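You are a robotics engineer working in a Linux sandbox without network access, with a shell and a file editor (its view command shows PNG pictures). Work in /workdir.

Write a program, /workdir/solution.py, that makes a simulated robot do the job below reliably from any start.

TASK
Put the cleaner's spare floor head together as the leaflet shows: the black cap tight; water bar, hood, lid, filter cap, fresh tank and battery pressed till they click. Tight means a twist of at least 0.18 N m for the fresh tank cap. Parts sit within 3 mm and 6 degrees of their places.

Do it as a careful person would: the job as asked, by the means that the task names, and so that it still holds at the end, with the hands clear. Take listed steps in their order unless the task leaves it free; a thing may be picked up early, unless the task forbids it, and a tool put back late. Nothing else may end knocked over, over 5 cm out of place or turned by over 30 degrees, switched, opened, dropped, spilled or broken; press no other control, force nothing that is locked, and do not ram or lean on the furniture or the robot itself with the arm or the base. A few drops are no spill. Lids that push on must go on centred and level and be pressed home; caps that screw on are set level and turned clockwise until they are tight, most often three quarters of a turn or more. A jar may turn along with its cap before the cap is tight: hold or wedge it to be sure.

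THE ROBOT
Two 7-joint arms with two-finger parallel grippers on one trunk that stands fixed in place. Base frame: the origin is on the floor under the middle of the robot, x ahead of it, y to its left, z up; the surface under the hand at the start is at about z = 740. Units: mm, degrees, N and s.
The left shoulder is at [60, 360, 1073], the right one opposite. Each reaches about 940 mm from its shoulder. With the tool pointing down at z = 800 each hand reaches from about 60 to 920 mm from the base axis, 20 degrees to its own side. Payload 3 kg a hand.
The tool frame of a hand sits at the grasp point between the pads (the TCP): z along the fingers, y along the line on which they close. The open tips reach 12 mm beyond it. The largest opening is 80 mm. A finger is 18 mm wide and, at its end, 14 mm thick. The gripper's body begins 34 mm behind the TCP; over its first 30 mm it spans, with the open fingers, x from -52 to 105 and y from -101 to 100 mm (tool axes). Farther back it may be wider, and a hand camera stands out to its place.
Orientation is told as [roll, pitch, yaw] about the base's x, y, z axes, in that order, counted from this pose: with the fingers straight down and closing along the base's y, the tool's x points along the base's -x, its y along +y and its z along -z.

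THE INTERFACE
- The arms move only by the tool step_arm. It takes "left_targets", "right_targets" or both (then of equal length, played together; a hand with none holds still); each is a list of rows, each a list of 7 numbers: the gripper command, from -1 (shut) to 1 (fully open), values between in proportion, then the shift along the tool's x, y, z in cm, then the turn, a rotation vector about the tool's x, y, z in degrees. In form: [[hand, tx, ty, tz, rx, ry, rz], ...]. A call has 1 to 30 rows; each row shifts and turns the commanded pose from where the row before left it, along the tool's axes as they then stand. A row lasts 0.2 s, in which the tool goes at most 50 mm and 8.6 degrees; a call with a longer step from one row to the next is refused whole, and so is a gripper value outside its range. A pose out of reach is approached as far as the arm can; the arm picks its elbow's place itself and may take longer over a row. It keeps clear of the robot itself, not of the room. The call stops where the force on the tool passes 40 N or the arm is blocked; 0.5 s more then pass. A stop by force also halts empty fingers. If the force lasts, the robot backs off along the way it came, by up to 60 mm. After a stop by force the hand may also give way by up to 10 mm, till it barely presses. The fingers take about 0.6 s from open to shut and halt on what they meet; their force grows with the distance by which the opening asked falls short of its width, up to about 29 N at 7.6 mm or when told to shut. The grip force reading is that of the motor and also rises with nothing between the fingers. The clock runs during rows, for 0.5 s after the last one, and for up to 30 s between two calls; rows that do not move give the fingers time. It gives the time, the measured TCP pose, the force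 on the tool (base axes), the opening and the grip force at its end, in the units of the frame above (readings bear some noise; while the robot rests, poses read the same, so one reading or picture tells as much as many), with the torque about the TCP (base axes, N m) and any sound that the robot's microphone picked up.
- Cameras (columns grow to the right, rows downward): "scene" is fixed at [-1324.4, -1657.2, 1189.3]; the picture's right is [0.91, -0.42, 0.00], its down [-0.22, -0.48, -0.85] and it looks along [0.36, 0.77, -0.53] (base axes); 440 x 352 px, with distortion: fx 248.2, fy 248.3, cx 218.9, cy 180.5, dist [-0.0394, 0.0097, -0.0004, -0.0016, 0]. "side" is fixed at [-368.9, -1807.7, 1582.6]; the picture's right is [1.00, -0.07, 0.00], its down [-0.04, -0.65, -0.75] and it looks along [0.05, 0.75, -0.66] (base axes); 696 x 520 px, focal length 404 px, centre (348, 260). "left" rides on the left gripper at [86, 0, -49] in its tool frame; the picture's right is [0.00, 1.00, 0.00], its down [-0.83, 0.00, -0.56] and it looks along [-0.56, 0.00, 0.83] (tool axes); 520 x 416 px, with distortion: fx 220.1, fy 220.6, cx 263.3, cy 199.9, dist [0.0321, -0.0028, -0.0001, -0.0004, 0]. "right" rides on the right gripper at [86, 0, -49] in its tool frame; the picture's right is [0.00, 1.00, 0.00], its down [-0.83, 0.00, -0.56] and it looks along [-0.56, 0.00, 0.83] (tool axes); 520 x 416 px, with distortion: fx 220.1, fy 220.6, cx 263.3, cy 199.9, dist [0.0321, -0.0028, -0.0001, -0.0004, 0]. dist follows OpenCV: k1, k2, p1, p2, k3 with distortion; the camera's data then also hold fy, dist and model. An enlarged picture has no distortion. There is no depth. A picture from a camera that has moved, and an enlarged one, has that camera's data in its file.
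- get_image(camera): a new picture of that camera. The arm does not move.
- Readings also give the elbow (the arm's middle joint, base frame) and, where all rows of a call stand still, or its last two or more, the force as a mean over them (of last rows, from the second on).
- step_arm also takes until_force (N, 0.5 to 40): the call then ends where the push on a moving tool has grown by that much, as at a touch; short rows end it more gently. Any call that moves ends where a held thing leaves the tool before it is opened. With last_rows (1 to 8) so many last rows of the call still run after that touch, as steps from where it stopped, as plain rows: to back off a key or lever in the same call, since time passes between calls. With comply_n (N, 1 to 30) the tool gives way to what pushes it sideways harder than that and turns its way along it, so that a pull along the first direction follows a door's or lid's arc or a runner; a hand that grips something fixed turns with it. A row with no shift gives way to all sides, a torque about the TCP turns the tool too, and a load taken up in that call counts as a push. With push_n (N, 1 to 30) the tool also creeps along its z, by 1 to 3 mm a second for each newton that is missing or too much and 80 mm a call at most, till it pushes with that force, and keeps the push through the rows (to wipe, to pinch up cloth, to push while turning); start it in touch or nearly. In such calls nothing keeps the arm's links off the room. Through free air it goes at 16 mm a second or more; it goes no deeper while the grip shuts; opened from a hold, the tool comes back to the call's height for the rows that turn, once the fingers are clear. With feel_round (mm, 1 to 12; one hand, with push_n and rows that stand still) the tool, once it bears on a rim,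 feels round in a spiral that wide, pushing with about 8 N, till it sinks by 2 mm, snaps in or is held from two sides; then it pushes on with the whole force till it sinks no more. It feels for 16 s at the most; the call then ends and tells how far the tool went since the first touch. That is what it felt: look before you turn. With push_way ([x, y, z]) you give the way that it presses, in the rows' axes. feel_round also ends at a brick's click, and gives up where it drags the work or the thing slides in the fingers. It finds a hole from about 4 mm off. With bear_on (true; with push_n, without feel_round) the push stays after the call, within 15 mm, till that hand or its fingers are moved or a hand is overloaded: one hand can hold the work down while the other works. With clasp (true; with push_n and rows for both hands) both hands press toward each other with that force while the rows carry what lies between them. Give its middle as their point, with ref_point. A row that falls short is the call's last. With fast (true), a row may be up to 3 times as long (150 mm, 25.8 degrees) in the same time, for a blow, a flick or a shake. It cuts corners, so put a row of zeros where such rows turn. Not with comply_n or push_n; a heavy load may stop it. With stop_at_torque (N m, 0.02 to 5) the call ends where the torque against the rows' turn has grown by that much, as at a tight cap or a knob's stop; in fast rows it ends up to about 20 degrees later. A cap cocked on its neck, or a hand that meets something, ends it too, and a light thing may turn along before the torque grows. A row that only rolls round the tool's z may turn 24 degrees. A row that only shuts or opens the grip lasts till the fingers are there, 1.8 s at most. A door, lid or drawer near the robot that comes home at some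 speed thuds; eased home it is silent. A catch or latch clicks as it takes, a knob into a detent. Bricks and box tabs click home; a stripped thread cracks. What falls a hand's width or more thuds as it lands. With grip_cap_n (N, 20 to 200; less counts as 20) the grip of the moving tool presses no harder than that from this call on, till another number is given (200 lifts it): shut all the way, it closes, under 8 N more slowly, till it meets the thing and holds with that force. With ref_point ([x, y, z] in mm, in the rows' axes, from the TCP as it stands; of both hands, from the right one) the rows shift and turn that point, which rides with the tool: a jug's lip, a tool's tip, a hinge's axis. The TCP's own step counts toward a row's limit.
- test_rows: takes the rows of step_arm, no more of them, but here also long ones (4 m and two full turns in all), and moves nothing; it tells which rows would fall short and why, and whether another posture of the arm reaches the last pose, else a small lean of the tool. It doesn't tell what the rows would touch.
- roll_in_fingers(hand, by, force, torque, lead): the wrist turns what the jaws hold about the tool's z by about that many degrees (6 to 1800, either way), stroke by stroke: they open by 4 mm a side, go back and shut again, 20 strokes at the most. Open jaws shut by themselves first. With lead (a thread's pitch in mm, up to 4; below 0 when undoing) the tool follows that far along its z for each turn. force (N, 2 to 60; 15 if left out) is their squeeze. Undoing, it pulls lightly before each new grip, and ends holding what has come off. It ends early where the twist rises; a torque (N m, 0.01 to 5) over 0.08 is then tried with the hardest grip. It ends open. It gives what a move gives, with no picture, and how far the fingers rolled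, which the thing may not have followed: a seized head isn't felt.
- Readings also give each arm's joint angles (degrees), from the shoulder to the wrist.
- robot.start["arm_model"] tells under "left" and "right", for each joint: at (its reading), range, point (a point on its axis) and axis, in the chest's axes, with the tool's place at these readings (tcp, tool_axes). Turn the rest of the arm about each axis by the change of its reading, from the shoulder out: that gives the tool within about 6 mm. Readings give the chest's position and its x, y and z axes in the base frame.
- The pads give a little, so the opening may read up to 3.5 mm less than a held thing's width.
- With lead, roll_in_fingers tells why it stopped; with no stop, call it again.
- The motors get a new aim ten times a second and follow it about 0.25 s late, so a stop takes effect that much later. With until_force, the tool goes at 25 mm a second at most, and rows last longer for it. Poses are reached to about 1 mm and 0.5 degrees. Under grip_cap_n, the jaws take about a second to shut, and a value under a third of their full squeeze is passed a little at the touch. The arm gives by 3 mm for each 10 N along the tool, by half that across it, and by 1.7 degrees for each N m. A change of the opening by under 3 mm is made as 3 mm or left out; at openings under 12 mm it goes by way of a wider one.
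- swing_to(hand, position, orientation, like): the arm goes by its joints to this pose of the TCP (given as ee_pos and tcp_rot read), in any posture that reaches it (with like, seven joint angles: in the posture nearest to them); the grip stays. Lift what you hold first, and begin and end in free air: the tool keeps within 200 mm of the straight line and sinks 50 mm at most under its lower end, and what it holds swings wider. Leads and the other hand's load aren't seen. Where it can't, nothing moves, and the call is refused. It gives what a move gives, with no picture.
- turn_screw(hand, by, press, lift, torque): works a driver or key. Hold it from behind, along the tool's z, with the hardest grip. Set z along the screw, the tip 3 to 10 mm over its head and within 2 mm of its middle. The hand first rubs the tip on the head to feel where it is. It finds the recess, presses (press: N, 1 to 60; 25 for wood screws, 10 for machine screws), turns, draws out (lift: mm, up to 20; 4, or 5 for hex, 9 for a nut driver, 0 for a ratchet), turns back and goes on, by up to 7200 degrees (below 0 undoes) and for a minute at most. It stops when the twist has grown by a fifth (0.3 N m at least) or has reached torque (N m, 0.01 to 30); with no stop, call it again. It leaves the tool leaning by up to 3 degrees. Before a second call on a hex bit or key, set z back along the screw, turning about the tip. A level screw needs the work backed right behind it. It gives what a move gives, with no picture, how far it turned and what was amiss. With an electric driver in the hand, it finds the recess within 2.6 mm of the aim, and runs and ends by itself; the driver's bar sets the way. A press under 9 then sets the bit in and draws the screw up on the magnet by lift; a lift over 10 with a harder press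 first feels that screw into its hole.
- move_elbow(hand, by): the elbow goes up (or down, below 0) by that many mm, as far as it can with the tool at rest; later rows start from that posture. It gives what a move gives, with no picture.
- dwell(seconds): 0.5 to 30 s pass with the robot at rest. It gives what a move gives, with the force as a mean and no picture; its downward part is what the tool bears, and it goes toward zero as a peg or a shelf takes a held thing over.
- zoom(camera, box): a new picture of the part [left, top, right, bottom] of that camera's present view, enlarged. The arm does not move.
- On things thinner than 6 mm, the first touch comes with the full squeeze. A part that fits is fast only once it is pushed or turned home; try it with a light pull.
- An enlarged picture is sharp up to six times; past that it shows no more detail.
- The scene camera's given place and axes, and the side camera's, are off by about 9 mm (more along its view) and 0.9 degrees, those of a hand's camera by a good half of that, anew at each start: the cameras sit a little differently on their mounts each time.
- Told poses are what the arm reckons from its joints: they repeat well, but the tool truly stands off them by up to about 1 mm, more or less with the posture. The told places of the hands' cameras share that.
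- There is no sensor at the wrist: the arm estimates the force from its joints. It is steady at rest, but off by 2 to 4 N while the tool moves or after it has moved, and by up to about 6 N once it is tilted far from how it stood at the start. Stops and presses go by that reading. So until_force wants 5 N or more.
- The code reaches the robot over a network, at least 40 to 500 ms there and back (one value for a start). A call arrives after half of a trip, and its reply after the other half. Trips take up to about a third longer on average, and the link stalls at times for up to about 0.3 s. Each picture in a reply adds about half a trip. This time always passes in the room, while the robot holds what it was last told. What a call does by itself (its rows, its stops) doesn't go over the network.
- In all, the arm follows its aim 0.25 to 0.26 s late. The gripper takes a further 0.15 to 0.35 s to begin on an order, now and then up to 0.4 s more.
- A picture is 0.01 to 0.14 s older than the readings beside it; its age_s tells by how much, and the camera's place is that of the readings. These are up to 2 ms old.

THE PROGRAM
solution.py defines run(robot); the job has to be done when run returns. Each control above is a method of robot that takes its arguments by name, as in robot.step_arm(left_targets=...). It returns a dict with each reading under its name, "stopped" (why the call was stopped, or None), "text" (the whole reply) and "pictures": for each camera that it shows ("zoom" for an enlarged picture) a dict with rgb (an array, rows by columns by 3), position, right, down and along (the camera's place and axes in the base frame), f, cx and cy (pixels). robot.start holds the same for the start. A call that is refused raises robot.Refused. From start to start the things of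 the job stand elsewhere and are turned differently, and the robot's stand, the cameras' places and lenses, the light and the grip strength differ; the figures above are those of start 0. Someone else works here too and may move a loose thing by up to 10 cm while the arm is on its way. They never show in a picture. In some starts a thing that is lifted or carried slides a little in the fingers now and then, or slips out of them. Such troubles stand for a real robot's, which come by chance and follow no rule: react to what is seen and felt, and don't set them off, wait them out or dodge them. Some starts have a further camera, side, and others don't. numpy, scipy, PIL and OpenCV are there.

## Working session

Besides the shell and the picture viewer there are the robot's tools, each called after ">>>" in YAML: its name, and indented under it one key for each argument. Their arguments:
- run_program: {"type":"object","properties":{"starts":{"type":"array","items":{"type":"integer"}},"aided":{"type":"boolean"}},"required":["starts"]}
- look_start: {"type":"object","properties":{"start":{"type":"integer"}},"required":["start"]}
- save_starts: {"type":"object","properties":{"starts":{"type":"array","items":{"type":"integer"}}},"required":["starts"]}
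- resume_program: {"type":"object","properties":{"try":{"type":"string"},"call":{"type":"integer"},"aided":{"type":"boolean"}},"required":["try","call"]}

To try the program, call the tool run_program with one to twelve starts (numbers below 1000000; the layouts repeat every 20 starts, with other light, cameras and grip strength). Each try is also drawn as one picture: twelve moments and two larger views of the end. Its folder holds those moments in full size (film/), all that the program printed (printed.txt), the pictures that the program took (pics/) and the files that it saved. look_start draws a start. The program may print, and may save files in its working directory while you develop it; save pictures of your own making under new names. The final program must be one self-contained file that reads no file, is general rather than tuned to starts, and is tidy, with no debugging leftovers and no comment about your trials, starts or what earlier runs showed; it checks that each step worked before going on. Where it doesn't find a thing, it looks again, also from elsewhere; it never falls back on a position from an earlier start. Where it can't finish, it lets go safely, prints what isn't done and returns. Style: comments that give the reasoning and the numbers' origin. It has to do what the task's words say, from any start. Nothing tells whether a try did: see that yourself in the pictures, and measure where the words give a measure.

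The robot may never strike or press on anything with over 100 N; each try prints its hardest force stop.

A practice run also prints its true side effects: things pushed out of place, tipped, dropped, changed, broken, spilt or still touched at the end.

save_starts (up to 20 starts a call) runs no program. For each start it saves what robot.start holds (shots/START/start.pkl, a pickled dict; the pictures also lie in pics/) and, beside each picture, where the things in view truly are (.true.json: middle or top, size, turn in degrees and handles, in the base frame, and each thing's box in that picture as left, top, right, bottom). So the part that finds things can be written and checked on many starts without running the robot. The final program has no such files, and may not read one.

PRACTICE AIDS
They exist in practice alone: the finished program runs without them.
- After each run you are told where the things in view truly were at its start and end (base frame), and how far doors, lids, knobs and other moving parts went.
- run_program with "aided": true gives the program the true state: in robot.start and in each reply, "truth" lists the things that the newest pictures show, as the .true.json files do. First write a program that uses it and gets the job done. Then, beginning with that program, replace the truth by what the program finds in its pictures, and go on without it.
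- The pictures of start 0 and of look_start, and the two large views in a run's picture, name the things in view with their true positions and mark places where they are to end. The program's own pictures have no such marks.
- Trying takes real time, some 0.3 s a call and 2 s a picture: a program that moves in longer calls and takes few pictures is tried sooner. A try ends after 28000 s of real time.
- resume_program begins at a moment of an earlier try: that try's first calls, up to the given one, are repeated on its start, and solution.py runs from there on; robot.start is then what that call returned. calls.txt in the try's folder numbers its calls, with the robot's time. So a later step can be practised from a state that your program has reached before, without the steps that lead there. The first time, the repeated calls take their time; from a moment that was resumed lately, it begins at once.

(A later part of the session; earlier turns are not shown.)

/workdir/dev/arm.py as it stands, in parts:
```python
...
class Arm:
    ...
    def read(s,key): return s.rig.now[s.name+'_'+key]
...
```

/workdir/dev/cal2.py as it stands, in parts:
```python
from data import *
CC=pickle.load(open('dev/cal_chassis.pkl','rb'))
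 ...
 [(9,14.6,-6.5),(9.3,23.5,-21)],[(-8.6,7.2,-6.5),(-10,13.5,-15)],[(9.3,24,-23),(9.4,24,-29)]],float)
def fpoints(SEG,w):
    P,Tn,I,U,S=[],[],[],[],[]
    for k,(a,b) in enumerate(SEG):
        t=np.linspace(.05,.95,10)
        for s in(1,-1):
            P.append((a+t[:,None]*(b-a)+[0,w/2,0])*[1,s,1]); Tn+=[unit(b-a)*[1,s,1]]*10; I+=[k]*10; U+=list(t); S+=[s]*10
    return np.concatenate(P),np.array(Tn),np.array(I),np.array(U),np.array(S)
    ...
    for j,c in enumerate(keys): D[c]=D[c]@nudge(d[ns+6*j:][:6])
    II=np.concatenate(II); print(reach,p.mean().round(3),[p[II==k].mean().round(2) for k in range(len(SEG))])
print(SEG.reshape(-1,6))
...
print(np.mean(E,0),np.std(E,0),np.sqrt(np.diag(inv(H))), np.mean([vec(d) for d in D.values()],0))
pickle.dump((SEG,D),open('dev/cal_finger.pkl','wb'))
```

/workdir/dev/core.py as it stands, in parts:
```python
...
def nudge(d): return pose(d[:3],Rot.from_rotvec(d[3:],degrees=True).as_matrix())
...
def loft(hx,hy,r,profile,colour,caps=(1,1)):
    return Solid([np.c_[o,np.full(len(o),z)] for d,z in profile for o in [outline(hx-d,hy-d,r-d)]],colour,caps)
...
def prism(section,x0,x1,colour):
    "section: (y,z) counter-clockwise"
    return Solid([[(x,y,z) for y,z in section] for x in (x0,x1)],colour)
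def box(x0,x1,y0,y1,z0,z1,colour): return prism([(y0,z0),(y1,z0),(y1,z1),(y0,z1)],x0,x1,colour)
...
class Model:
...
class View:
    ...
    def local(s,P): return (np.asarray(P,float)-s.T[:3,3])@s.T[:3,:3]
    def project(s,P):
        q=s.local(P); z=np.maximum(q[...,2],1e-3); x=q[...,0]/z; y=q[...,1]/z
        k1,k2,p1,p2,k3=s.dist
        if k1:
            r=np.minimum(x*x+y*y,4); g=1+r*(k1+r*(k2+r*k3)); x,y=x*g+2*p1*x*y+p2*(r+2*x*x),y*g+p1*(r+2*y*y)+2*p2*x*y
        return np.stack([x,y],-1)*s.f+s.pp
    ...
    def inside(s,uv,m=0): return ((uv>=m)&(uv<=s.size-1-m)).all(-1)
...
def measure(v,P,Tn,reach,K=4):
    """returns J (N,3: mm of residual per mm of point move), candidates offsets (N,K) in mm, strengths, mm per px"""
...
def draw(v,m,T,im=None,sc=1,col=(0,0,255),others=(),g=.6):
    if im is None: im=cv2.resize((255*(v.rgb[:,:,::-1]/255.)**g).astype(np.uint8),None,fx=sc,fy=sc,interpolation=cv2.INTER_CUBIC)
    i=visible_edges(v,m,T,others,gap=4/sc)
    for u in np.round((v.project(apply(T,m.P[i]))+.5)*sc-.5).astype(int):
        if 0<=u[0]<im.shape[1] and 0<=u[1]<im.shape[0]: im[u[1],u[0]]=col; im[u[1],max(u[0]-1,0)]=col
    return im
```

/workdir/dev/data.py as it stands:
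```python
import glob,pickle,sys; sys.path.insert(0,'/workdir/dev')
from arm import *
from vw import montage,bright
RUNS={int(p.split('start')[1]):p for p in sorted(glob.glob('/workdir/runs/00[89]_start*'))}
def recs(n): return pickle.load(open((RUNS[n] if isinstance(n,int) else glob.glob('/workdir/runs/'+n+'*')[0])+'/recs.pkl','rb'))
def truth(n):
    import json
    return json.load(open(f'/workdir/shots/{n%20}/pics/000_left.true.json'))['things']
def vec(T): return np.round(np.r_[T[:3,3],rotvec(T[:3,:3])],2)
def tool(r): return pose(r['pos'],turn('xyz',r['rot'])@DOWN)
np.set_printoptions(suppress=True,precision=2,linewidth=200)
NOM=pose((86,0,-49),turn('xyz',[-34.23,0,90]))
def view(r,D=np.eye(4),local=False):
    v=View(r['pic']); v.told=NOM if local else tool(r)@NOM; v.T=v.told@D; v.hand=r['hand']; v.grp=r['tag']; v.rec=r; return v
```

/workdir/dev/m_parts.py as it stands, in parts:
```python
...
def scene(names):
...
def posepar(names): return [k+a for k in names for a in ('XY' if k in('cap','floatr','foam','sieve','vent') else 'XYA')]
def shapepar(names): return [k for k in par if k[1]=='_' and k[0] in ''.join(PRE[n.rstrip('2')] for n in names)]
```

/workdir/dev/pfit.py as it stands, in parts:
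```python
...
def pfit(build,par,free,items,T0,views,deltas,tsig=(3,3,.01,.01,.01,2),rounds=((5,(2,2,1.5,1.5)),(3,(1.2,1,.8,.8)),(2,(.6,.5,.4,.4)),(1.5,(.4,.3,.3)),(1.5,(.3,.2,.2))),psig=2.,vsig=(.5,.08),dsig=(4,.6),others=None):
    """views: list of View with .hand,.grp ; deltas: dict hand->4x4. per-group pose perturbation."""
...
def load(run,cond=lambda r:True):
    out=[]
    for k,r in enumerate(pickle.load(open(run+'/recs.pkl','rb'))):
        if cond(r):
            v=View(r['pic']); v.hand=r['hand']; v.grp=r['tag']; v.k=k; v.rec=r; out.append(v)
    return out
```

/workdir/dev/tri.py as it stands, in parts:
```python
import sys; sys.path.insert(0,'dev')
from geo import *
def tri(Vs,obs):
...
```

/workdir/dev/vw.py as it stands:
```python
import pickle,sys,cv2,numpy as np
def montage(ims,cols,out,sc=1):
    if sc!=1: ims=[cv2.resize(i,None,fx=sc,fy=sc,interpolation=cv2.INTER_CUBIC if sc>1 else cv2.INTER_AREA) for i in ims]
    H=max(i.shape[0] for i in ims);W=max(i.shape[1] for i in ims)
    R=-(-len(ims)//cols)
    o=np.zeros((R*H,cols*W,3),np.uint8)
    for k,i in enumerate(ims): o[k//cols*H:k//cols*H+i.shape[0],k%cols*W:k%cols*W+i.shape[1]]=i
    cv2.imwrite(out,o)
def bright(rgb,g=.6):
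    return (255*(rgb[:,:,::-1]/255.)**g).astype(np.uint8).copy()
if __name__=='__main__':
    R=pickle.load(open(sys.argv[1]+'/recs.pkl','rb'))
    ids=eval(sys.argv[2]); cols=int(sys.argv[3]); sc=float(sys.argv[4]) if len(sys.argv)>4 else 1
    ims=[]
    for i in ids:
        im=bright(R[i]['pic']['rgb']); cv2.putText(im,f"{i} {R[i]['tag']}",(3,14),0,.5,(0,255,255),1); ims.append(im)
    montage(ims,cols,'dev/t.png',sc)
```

```bash
cd /workdir && python3 - <<'E'
exec(open('dev/cal2.py').read().split("cams={}")[0].replace("from data","import sys; sys.path.insert(0,'dev')\nfrom data"))
SEG,_=pickle.load(open('dev/cal_finger.pkl','rb'))
R=recs('005'); vs=[view(R[i],local=True) for i in (78,79,81,82,84,85,87,88)]
Dc=nudge(np.array([0,-2.3,-0.5,0.15,0.28,-0.45])); dw=np.zeros(4)
for it,(reach,sg) in enumerate([(3,1),(2,.6),(1,.3),(1,.15),(1,.1),(1,.1)]):
    ms=[]
    for k,v in enumerate(vs):
        v.T=NOM@Dc; P,Tn,I,U,S=fpoints(SEG,v.rec['w']+dw[k//2]); ok=v.inside(v.project(P),3); P=P[ok]; J,off,w,px=measure(v,P,Tn[ok],reach); Jc=J@v.T[:3,:3]
        F=np.zeros((len(P),4)); F[:,k//2]=J[:,1]*S[ok]/2
        ms.append((np.c_[-Jc,-np.cross(v.local(P),Jc)*np.pi/180,F],off,w,px))
    d,p,H=em(*[np.concatenate(x) for x in zip(*ms)],np.diag(1/np.array([6]*3+[.6]*3+[.001,5,5,5])**2),np.zeros(10),[sg]*4); Dc=Dc@nudge(d[:6]); dw+=d[6:]
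print(vec(Dc),dw,[v.rec['w'] for v in vs[::2]],p.mean())
E
```

```text
[ 0.3  -2.25 -0.52 -0.03  0.22 -0.51] [0.   0.59 1.38 0.02] [79.9, 52.1, 24.1, 0.0] 0.8441389740469202
```

```bash
cd /workdir && sed -i "s/def fpoints(SEG,w):/def fpoints(SEG,w):\n    if w<1: w=-1.9/; s/\[p\[II==k\].mean().round(2) for k in range(len(SEG))\]/''/; s/^    print(c,vec(Dc),p.mean().round(2).*/    if p.mean()<.8: print(c,vec(Dc),p.mean().round(2))/" dev/cal2.py && sed -i "s/^SEG=np.array.*/SEG=np.array([[(7,2,10),(7,12,10)],[(8.8,8.8,9),(8.8,8.8,-4)],[(7.5,7.5,-6.3),(-8,7.5,-6.3)],[(-8.8,2,-5.6),(-8.8,6.5,-5.6)],[(8.8,13.9,7.5),(8.8,13.9,-4.5)],/; s/^ \[(9,14.6.*/ [(9,15.3,-6.5),(10.3,23.3,-20.5)],[(-8.6,7.6,-6.5),(-9.4,12.8,-15.5)],[(10.4,24.5,-23),(10.4,24.5,-29)]],float)/" dev/cal2.py && python3 dev/cal2.py && python3 dev/vw.py runs/008_start106 "[7,8,9,10]" 4 1
```

```text
3 0.943 
2 0.944 
1.5 0.929 
1 0.902 
1 0.883 
1 0.884 
[[  6.84   2.08  11.     8.07  11.89  10.39]
 [  9.29   9.17   9.01   9.56   9.15  -3.98]
 [  7.5    7.76  -6.39  -8.     7.77  -6.39]
 [ -8.05   2.    -5.88  -8.08   6.5   -5.98]
 [  9.36  14.19   7.5    9.46  14.19  -4.49]
 [  9.56  15.5   -6.34  10.85  23.52 -20.32]
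 [ -8.27   7.77  -6.43  -9.01  12.96 -15.44]
 [ 11.07  25.02 -23.    11.06  25.05 -29.  ]]
[ 0.04  0.17  0.02  0.05 -0.03 -0.02] [0.35 0.21 0.28 0.06 0.07 0.16] [0.23 0.38 0.26 0.27 0.12 0.07] [ 0.1   0.19 -1.18 -0.09  0.03 -0.01]
```

View /workdir/dev/t.png

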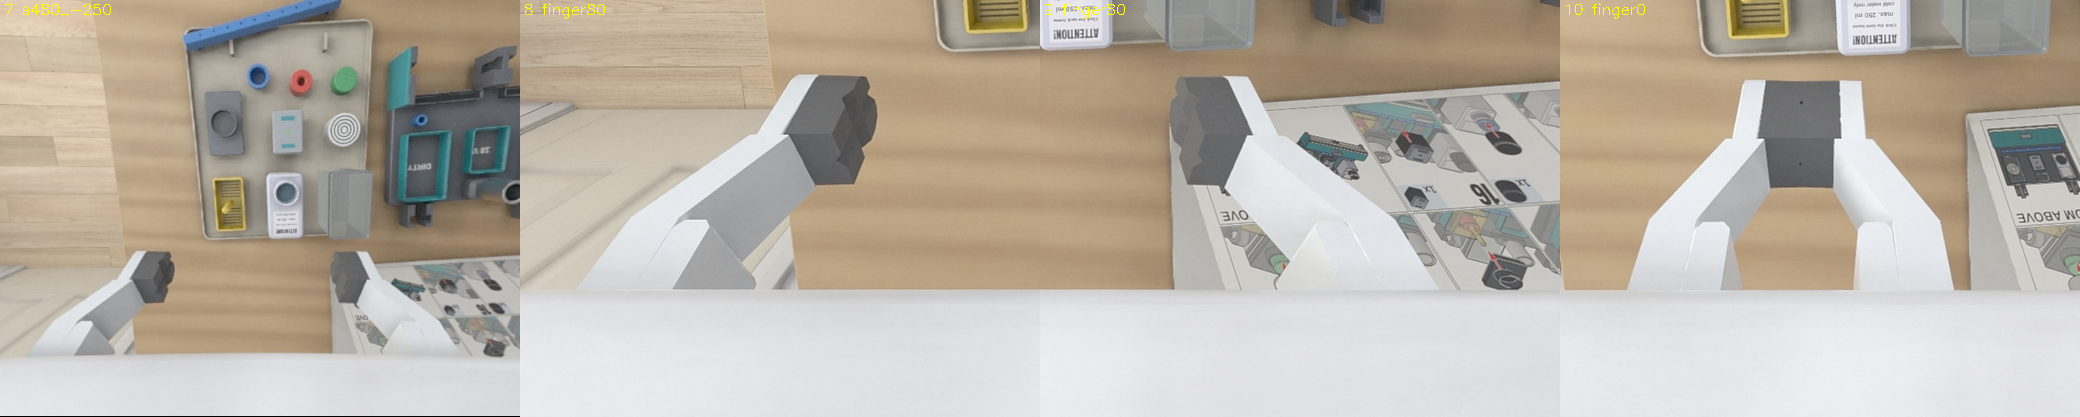

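```bash
cd /workdir && python3 - <<'E'
import sys; sys.path.insert(0,'dev')
from data import *
print(vec(pickle.load(open('dev/cal_finger.pkl','rb'))[1][106,'right']))
l=pickle.load(open('dev/p_left2.pkl','rb'))[0]; r=pickle.load(open('dev/p_right2.pkl','rb'))[0]
print(', '.join(f'{k}={v:.1f}' for k,v in l.items() if k[1]=='_' and k[0] in 'wrckhnsu'))
print(', '.join(f'{k}={v:.1f}' for k,v in r.items() if k[1]=='_' and k[0] not in 'wrckhnsu'))
print({k:round(float(v),1) for k,v in l.items() if k.startswith(('hood','comb'))})
E
python3 dev/vw.py runs/006_start18 "[3,11,27,49,74,76,77,86,88,90,98,100]" 4 1
```

```text
[  4.93   6.05 -12.5   -0.43   0.26  -0.17]
w_r=22.0, w_h=6.9, w_c=2.6, w_c2=-0.1, w_hub=15.0, w_hh=8.2, w_a=4.0, w_l=15.0, r_r=23.1, r_h=51.9, r_c=2.1, r_e=21.1, r_eh=53.2, r_a=4.9, r_l=62.0, c_x=50.0, c_y=4.1, c_z=21.4, c_t=1.7, c_top=28.0, k_r=21.1, k_h=26.0, k_c=-0.1, h_x=139.5, h_y0=-41.2, h_y1=39.2, h_z1=15.5, h_ya=34.9, h_za=20.2, h_yb=-10.0, h_zb=22.3, h_yc=-36.4, h_zc=16.8, h_z0=19.9, n_x=21.9, n_y=10.2, n_r=4.1, n_z0=23.7, n_z=38.0, n_c=0.1, n_Y=1.8, s_x=136.7, s_y0=-37.0, s_y1=-27.5, s_z0=19.9, s_z1=19.9, u_x=136.7, u_y0=-41.5, u_z0=0.4, u_z1=14.3
d_x=28.0, d_y=48.0, d_r=4.4, d_z=78.0, d_w=1.8, d_b0=67.6, d_b1=73.9, b_x=24.3, b_y=44.2, b_r=4.1, b_z=23.5, b_w=3.0, b_f=3.8, b_p=4.9, b_top=66.0, b_c=2.3, b_c2=1.9, f_x=25.7, f_y=47.7, f_r=7.1, f_b=23.7, f_z=70.0, f_c=3.1, f_n=16.8, f_top=87.2, f_i=14.1, f_Y=-23.0, l_px=25.8, l_py=43.7, l_z0=6.0, l_x=28.0, l_y=48.0, l_r=4.9, l_z=14.7, l_c=0.9, l_o=20.9, l_top=27.0, l_oc=1.7, l_i=17.9, l_ic=1.3, a_x=22.1, a_y=30.2, a_r=4.5, a_b=46.1, a_z=47.9, a_c=1.9, a_tx=9.9, a_tY=19.0, a_ty=2.8, a_l=2.8, o_r=15.9, o_z=24.0, o_c=1.0, o_i=5.6, o_ic=2.1, o_ic2=2.0, g_r=17.3, g_z=22.0, g_c=1.2, v_b=13.4, v_f=14.9, v_r=16.4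, v_z=23.0, v_i=11.8, v_c=1.1, t_r=24.7, t_z=27.0, t_c=1.0, t_0=4.2, t_s=5.0, t_w=1.6, e_x=115.0, e_y=7.1, e_r=2.9, e_b=10.7, e_z=24.0, e_c=0.7, e_p=3.7, e_h=1.4, e_s=20.0
{'combX': 576.4, 'combY': 353.0, 'combZ': 744.0, 'combA': -91.2, 'comb2X': 618.7, 'comb2Y': 351.4, 'comb2Z': 744.0, 'comb2A': -91.2, 'hoodX': 562.3, 'hoodY': 494.1, 'hoodZ': 744.0, 'hoodA': -1.2}
```

View /workdir/dev/t.png

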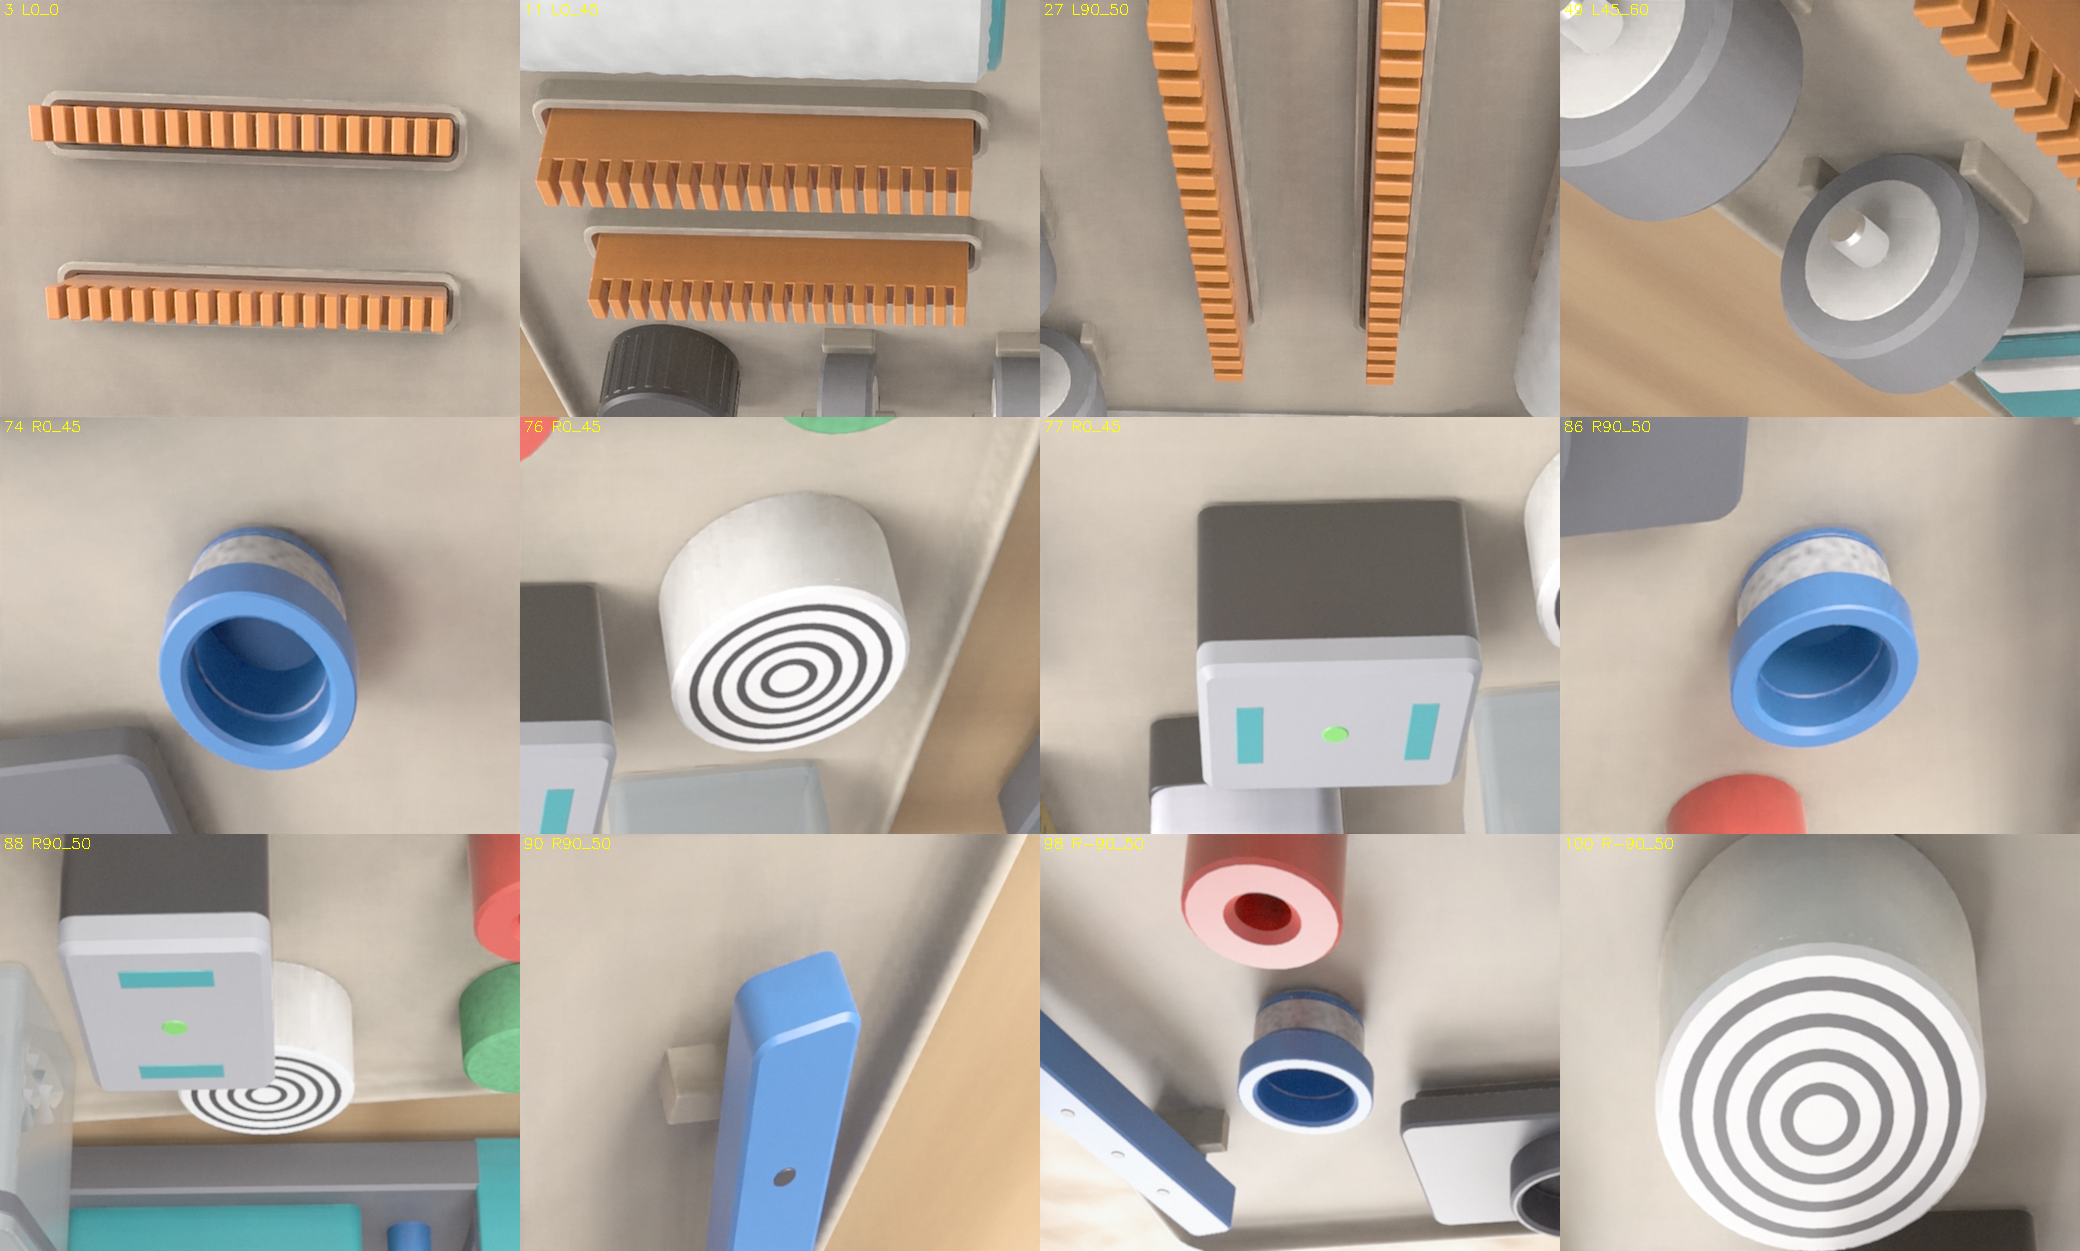

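```bash
cd /workdir && cat > dev/t.py <<'E'
from data import *
import pfit as pf, m_parts as mp, types
l,Dl=pickle.load(open('dev/p_left2.pkl','rb')); r,Dr=pickle.load(open('dev/p_right2.pkl','rb'))
par=dict(l); 
def hood(p): return [prism([(p.h_y0,0),(p.h_y1,0),(p.h_y1,p.h_z1),(37,p.h_za),(25,p.h_zb),(12,p.h_zc),(-12,p.h_zc),(-25,p.h_zb),(-37,p.h_za),(p.h_y0,p.h_z1)],-p.h_x,p.h_x,'t'),
   loft(p.n_x,p.n_y,p.n_r,[(0,p.n_z0),(0,p.n_z-p.n_c),(p.n_c,p.n_z)],'g'),
   prism([(p.s_y0,p.s_z0-1),(p.s_y1,p.s_z1-1),(p.s_y1,p.s_z1),(p.s_y0,p.s_z0)],-p.s_x,p.s_x,'w'),box(-p.u_x,p.u_x,p.u_y0,p.h_y0,p.u_z0,p.u_z1,'w')]
def comb(p): return [box(-p.c_x,p.c_x,-p.c_y,p.c_y,0,p.c_z,'o')]+[box(x-p.c_t,x+p.c_t,-p.c_y,p.c_y,p.c_z,p.c_top,'o') for x in np.linspace(-p.c_x+p.c_t,p.c_x-p.c_t,19)]
mp.hood=hood; mp.comb=comb
par.update(h_y0=-40,h_y1=40,h_z1=16,h_za=18.5,h_zb=21.3,h_zc=22.8,n_z0=22.8,n_c=2,n_y=10,s_y0=-37,s_y1=-28,s_z0=19.5,s_z1=21.5,u_y0=-41.3,w_c=2,w_c2=2,w_h=7,w_hub=14.5,hoodY=494.7,k_c=.5)
names=['hood','wheel','wheel2','comb','comb2','cap','roller','roller2']
views=[view(x) for x in recs('006') if x['tag'][0]=='L' and x['zoom'] and x['tag']!='L45_60']
D={'left':nudge(np.array([0.3,-2.25,0,0.1,0.25,-0.5]))}
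free=[k for k in mp.shapepar(['hood','wheel','comb','cap','roller']) if k not in('k_c','n_z','c_top')]+mp.posepar(names)+['rollerZ','roller2Z','wheelZ','wheel2Z']
par,T,gp=pf.pfit(mp.scene(names),par,free,None,np.eye(4),views,D,tsig=(1,1,.3,.001,.001,.001),rounds=((3,(1.2,1,.8,.8)),(2,(.6,.5,.4,.4)),(1.5,(.4,.3,.3)),(1.5,(.3,.2,.2)),(1,(.2,.2,.2))),psig=1.5,dsig=(1,.15))
m=Model(mp.scene(names)(types.SimpleNamespace(**par)))
montage([draw(views[k],m,T) for k in (3,5,10,12,21,24,25,33)],4,'dev/t.png')
pickle.dump((par,D),open('dev/p_left3.pkl','wb'))
E
time python3 dev/t.py
```

```text
round 3 64205 0.79
round 2 64626 0.694
round 1.5 64938 0.688
round 1.5 64687 0.624
round 1 65000 0.638
w_r=22.3, w_h=8.2, w_c=1.6, w_c2=1.5, w_hub=15.2, w_hh=8.2, w_a=4.1, w_l=15.4, r_r=23.4, r_h=53.1, r_c=2.0, r_e=21.6, r_eh=53.2, r_a=5.1, r_l=62.4, c_x=50.3, c_y=4.0, c_z=21.1, c_t=1.6, k_r=21.5, k_h=26.2, h_x=139.9, h_y0=-40.6, h_y1=39.5, h_z1=16.1, h_ya=34.9(?1.5), h_za=19.9, h_yb=-10.0(?1.5), h_zb=21.3, h_yc=-36.4(?1.5), h_zc=23.1, h_z0=19.9(?1.5), n_x=22.3, n_y=10.2, n_r=3.9, n_z0=22.4, n_c=1.9, n_Y=1.8(?1.5), s_x=138.1, s_y0=-36.9, s_y1=-27.5, s_z0=20.1, s_z1=20.4, u_x=138.0, u_y0=-41.9, u_z0=0.8, u_z1=14.2, hoodX=562.0(?0.5), hoodY=495.7(?0.5), hoodA=-1.2, wheelX=683.4(?0.5), wheelY=417.9(?0.5), wheelA=-91.3, wheel2X=682.2(?0.5), wheel2Y=363.1(?0.5), wheel2A=-91.3, combX=576.0(?0.5), combY=351.1(?0.5), combA=-91.3, comb2X=618.7(?0.5), comb2Y=350.2(?0.5), comb2A=-91.3, capX=681.8(?0.5), capY=304.1(?0.5), rollerX=436.0(?0.5), rollerY=353.5(?0.5), rollerA=-91.3, roller2X=514.2(?0.5), roller2Y=351.9(?0.5), roller2A=-91.3, rollerZ=767.0, roller2Z=767.0, wheelZ=766.0, wheel2Z=766.1
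pose [-0.58 -0.37 -0.39 -0.   -0.    0.  ]
{'left': array([ 0.12, -0.65, -4.2 ,  0.18,  0.14, -0.48])}
real	0m9.730s
user	0m15.762s
sys	0m0.846s
```

View /workdir/dev/t.png

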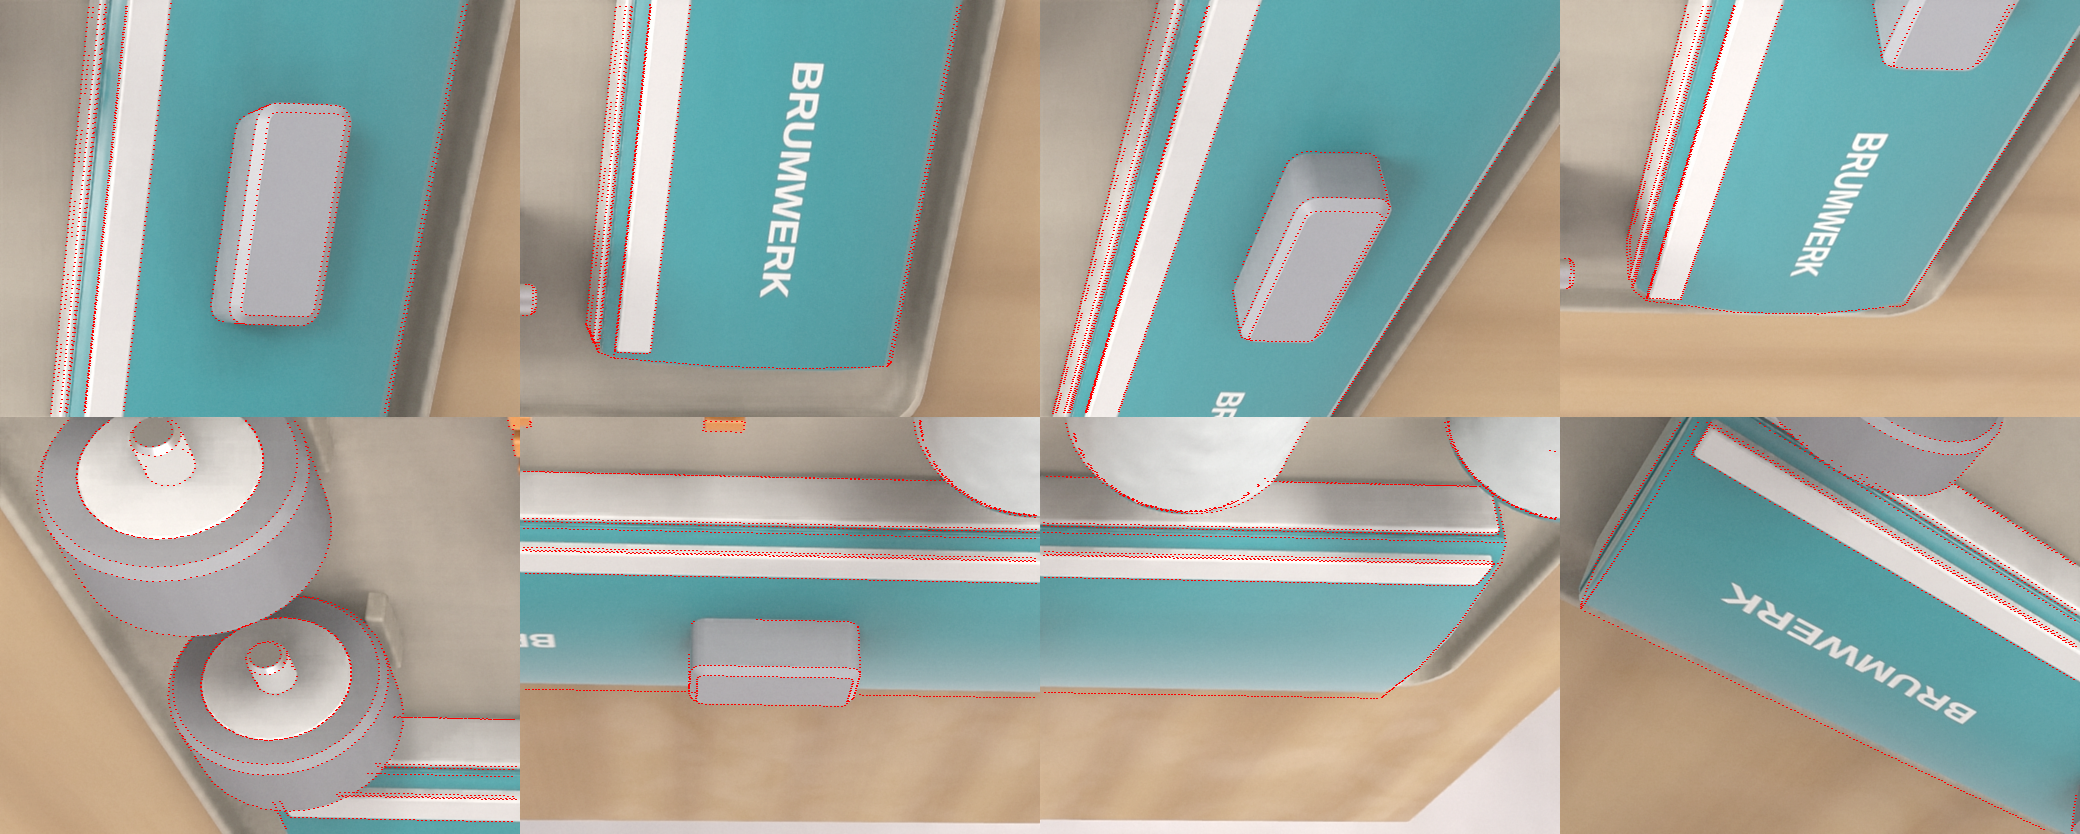

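```bash
cd /workdir && sed -i "s/(37,p.h_za),(25,p.h_zb),(12,p.h_zc),(-12,p.h_zc),(-25,p.h_zb),(-37,p.h_za),(p.h_y0,p.h_z1)/(30,p.h_za),(15,p.h_zb),(0,p.h_zc),(-15,p.h_zb),(-30,p.h_za),(p.h_y0,p.h_z1)/; s/h_z1=16,h_za=18.5,h_zb=21.3,h_zc=22.8/h_z1=16,h_za=19,h_zb=22,h_zc=23/; s/dsig=(1,.15)/dsig=(.02,.02)/; s/w_h=7,/w_h=8,/; s/0.3,-2.25,0,0.1,0.25,-0.5/0.3,-2.4,-.3,0.1,0.25,-0.5/; s/not in('k_c',/not in('h_ya','h_yb','h_yc','h_z0','n_Y','k_c',/" dev/t.py && python3 dev/t.py | tail -3
cat > dev/t2.py <<'E'
from data import *
import pfit as pf, m_parts as mp, types
par,D=pickle.load(open('dev/p_right2.pkl','rb'))
par.update(a_b=43,l_py=45.5)
names=['dirty','basket','fresh','lid','battery','floatr','foam','sieve','vent','bar']
views=[view(x) for x in recs('006') if x['tag'][0]=='R' and x['zoom']]
D={'right':nudge(np.array([-1.24,-0.68,-4.2,0.18,-0.17,0.8]))}
free=[k for k in mp.shapepar(names) if k not in('d_x','d_y','d_z','e_x','l_x','l_y','b_top','o_z','g_z','v_z','t_z','l_top','a_z')]+mp.posepar(names)+['barZ','barB','barC']
par,T,gp=pf.pfit(mp.scene(names),par,free,None,np.eye(4),views,D,tsig=(1,1,.3,.001,.001,.001),rounds=((2,(.6,.5,.4,.4)),(1.5,(.4,.3,.3)),(1.5,(.3,.2,.2)),(1,(.2,.2,.2))),psig=1.5,dsig=(1,.15))
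E
python3 dev/t2.py | tail -3
```

```text
w_r=22.0, w_h=8.1, w_c=1.6, w_c2=1.5, w_hub=15.0, w_hh=8.1, w_a=4.0, w_l=15.2, r_r=23.1, r_h=51.7, r_c=2.0, r_e=21.7, r_eh=52.0, r_a=5.0, r_l=61.1, c_x=49.6, c_y=4.0, c_z=21.2, c_t=1.6, k_r=21.2, k_h=26.2, h_x=138.8, h_y0=-40.0, h_y1=39.0, h_z1=16.3, h_za=19.7, h_zb=21.9, h_zc=22.7, n_x=22.0, n_y=10.1, n_r=3.9, n_z0=22.4, n_c=2.0, s_x=136.2, s_y0=-36.3, s_y1=-27.1, s_z0=20.4, s_z1=20.4, u_x=136.1, u_y0=-41.3, u_z0=1.1, u_z1=14.3, hoodX=562.3(?0.5), hoodY=493.8(?0.5), hoodA=-1.2, wheelX=682.1(?0.5), wheelY=417.3(?0.5), wheelA=-91.3, wheel2X=681.0(?0.5), wheel2Y=363.3(?0.5), wheel2A=-91.2, combX=576.2(?0.5), combY=351.3(?0.5), combA=-91.3, comb2X=618.3(?0.5), comb2Y=350.5(?0.5), comb2A=-91.2, capX=680.6(?0.5), capY=305.0(?0.5), rollerX=438.3(?0.5), rollerY=354.3(?0.5), rollerA=-91.1, roller2X=515.3(?0.5), roller2Y=352.7(?0.5), roller2A=-91.2, rollerZ=767.1, roller2Z=767.1, wheelZ=766.1, wheel2Z=766.2
pose [-0.68 -0.02 -0.86 -0.    0.    0.  ]
{'left': array([ 0.3 , -2.4 , -0.3 ,  0.13,  0.23, -0.5 ])}
d_r=4.4, d_w=1.8, d_b0=67.6, d_b1=73.9, b_x=24.3, b_y=44.2, b_r=4.1, b_z=23.5, b_w=3.0, b_f=3.8, b_p=4.9, b_c=2.3, b_c2=2.0, f_x=25.7, f_y=47.6, f_r=7.1, f_b=23.7, f_z=70.0, f_c=3.1, f_n=16.8, f_top=87.2, f_i=14.1, f_Y=-23.0, l_px=27.9, l_py=43.6, l_z0=5.9, l_r=5.0, l_z=14.7, l_c=0.9, l_o=20.9, l_oc=1.7, l_i=17.9, l_ic=1.3, a_x=22.1, a_y=30.1, a_r=4.5, a_b=39.7, a_c=1.9, a_tx=9.9, a_tY=19.0, a_ty=2.8, a_l=2.8, o_r=16.0, o_c=1.0, o_i=5.6, o_ic=2.1, o_ic2=2.0, g_r=17.3, g_c=1.2, v_b=13.4, v_f=14.9, v_r=16.4, v_i=11.8, v_c=1.1, t_r=24.7, t_c=1.0, t_0=4.2, t_s=5.0, t_w=1.6, e_y=7.1, e_r=2.9, e_b=9.6, e_z=22.9, e_c=0.8, e_p=3.8, e_h=1.4, e_s=20.0, dirtyX=653.4(?0.4), dirtyY=-123.6(?0.4), dirtyA=-83.7, basketX=674.7(?0.4), basketY=-300.9(?0.5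), basketA=-83.7, freshX=663.2(?0.4), freshY=-213.4(?0.5), freshA=-83.8, lidX=547.2(?0.4), lidY=-314.7(?0.4), lidA=-83.7, batteryX=564.7(?0.4), batteryY=-197.9(?0.4), batteryA=0.4, floatrX=480.3(?0.4), floatrY=-201.1(?0.4), foamX=473.2(?0.4), foamY=-135.3(?0.4), sieveX=477.4(?0.4), sieveY=-265.9(?0.4), ventX=545.1(?0.4), ventY=-129.5(?0.4), barX=401.7(?0.4), barY=-222.2(?0.5), barA=-70.6, barZ=743.8, barB=1.7, barC=-1.5
pose [-0.37 -0.02  0.08 -0.   -0.   -0.  ]
{'right': array([-1.27, -0.86, -4.04,  0.17, -0.14,  0.78])}
```

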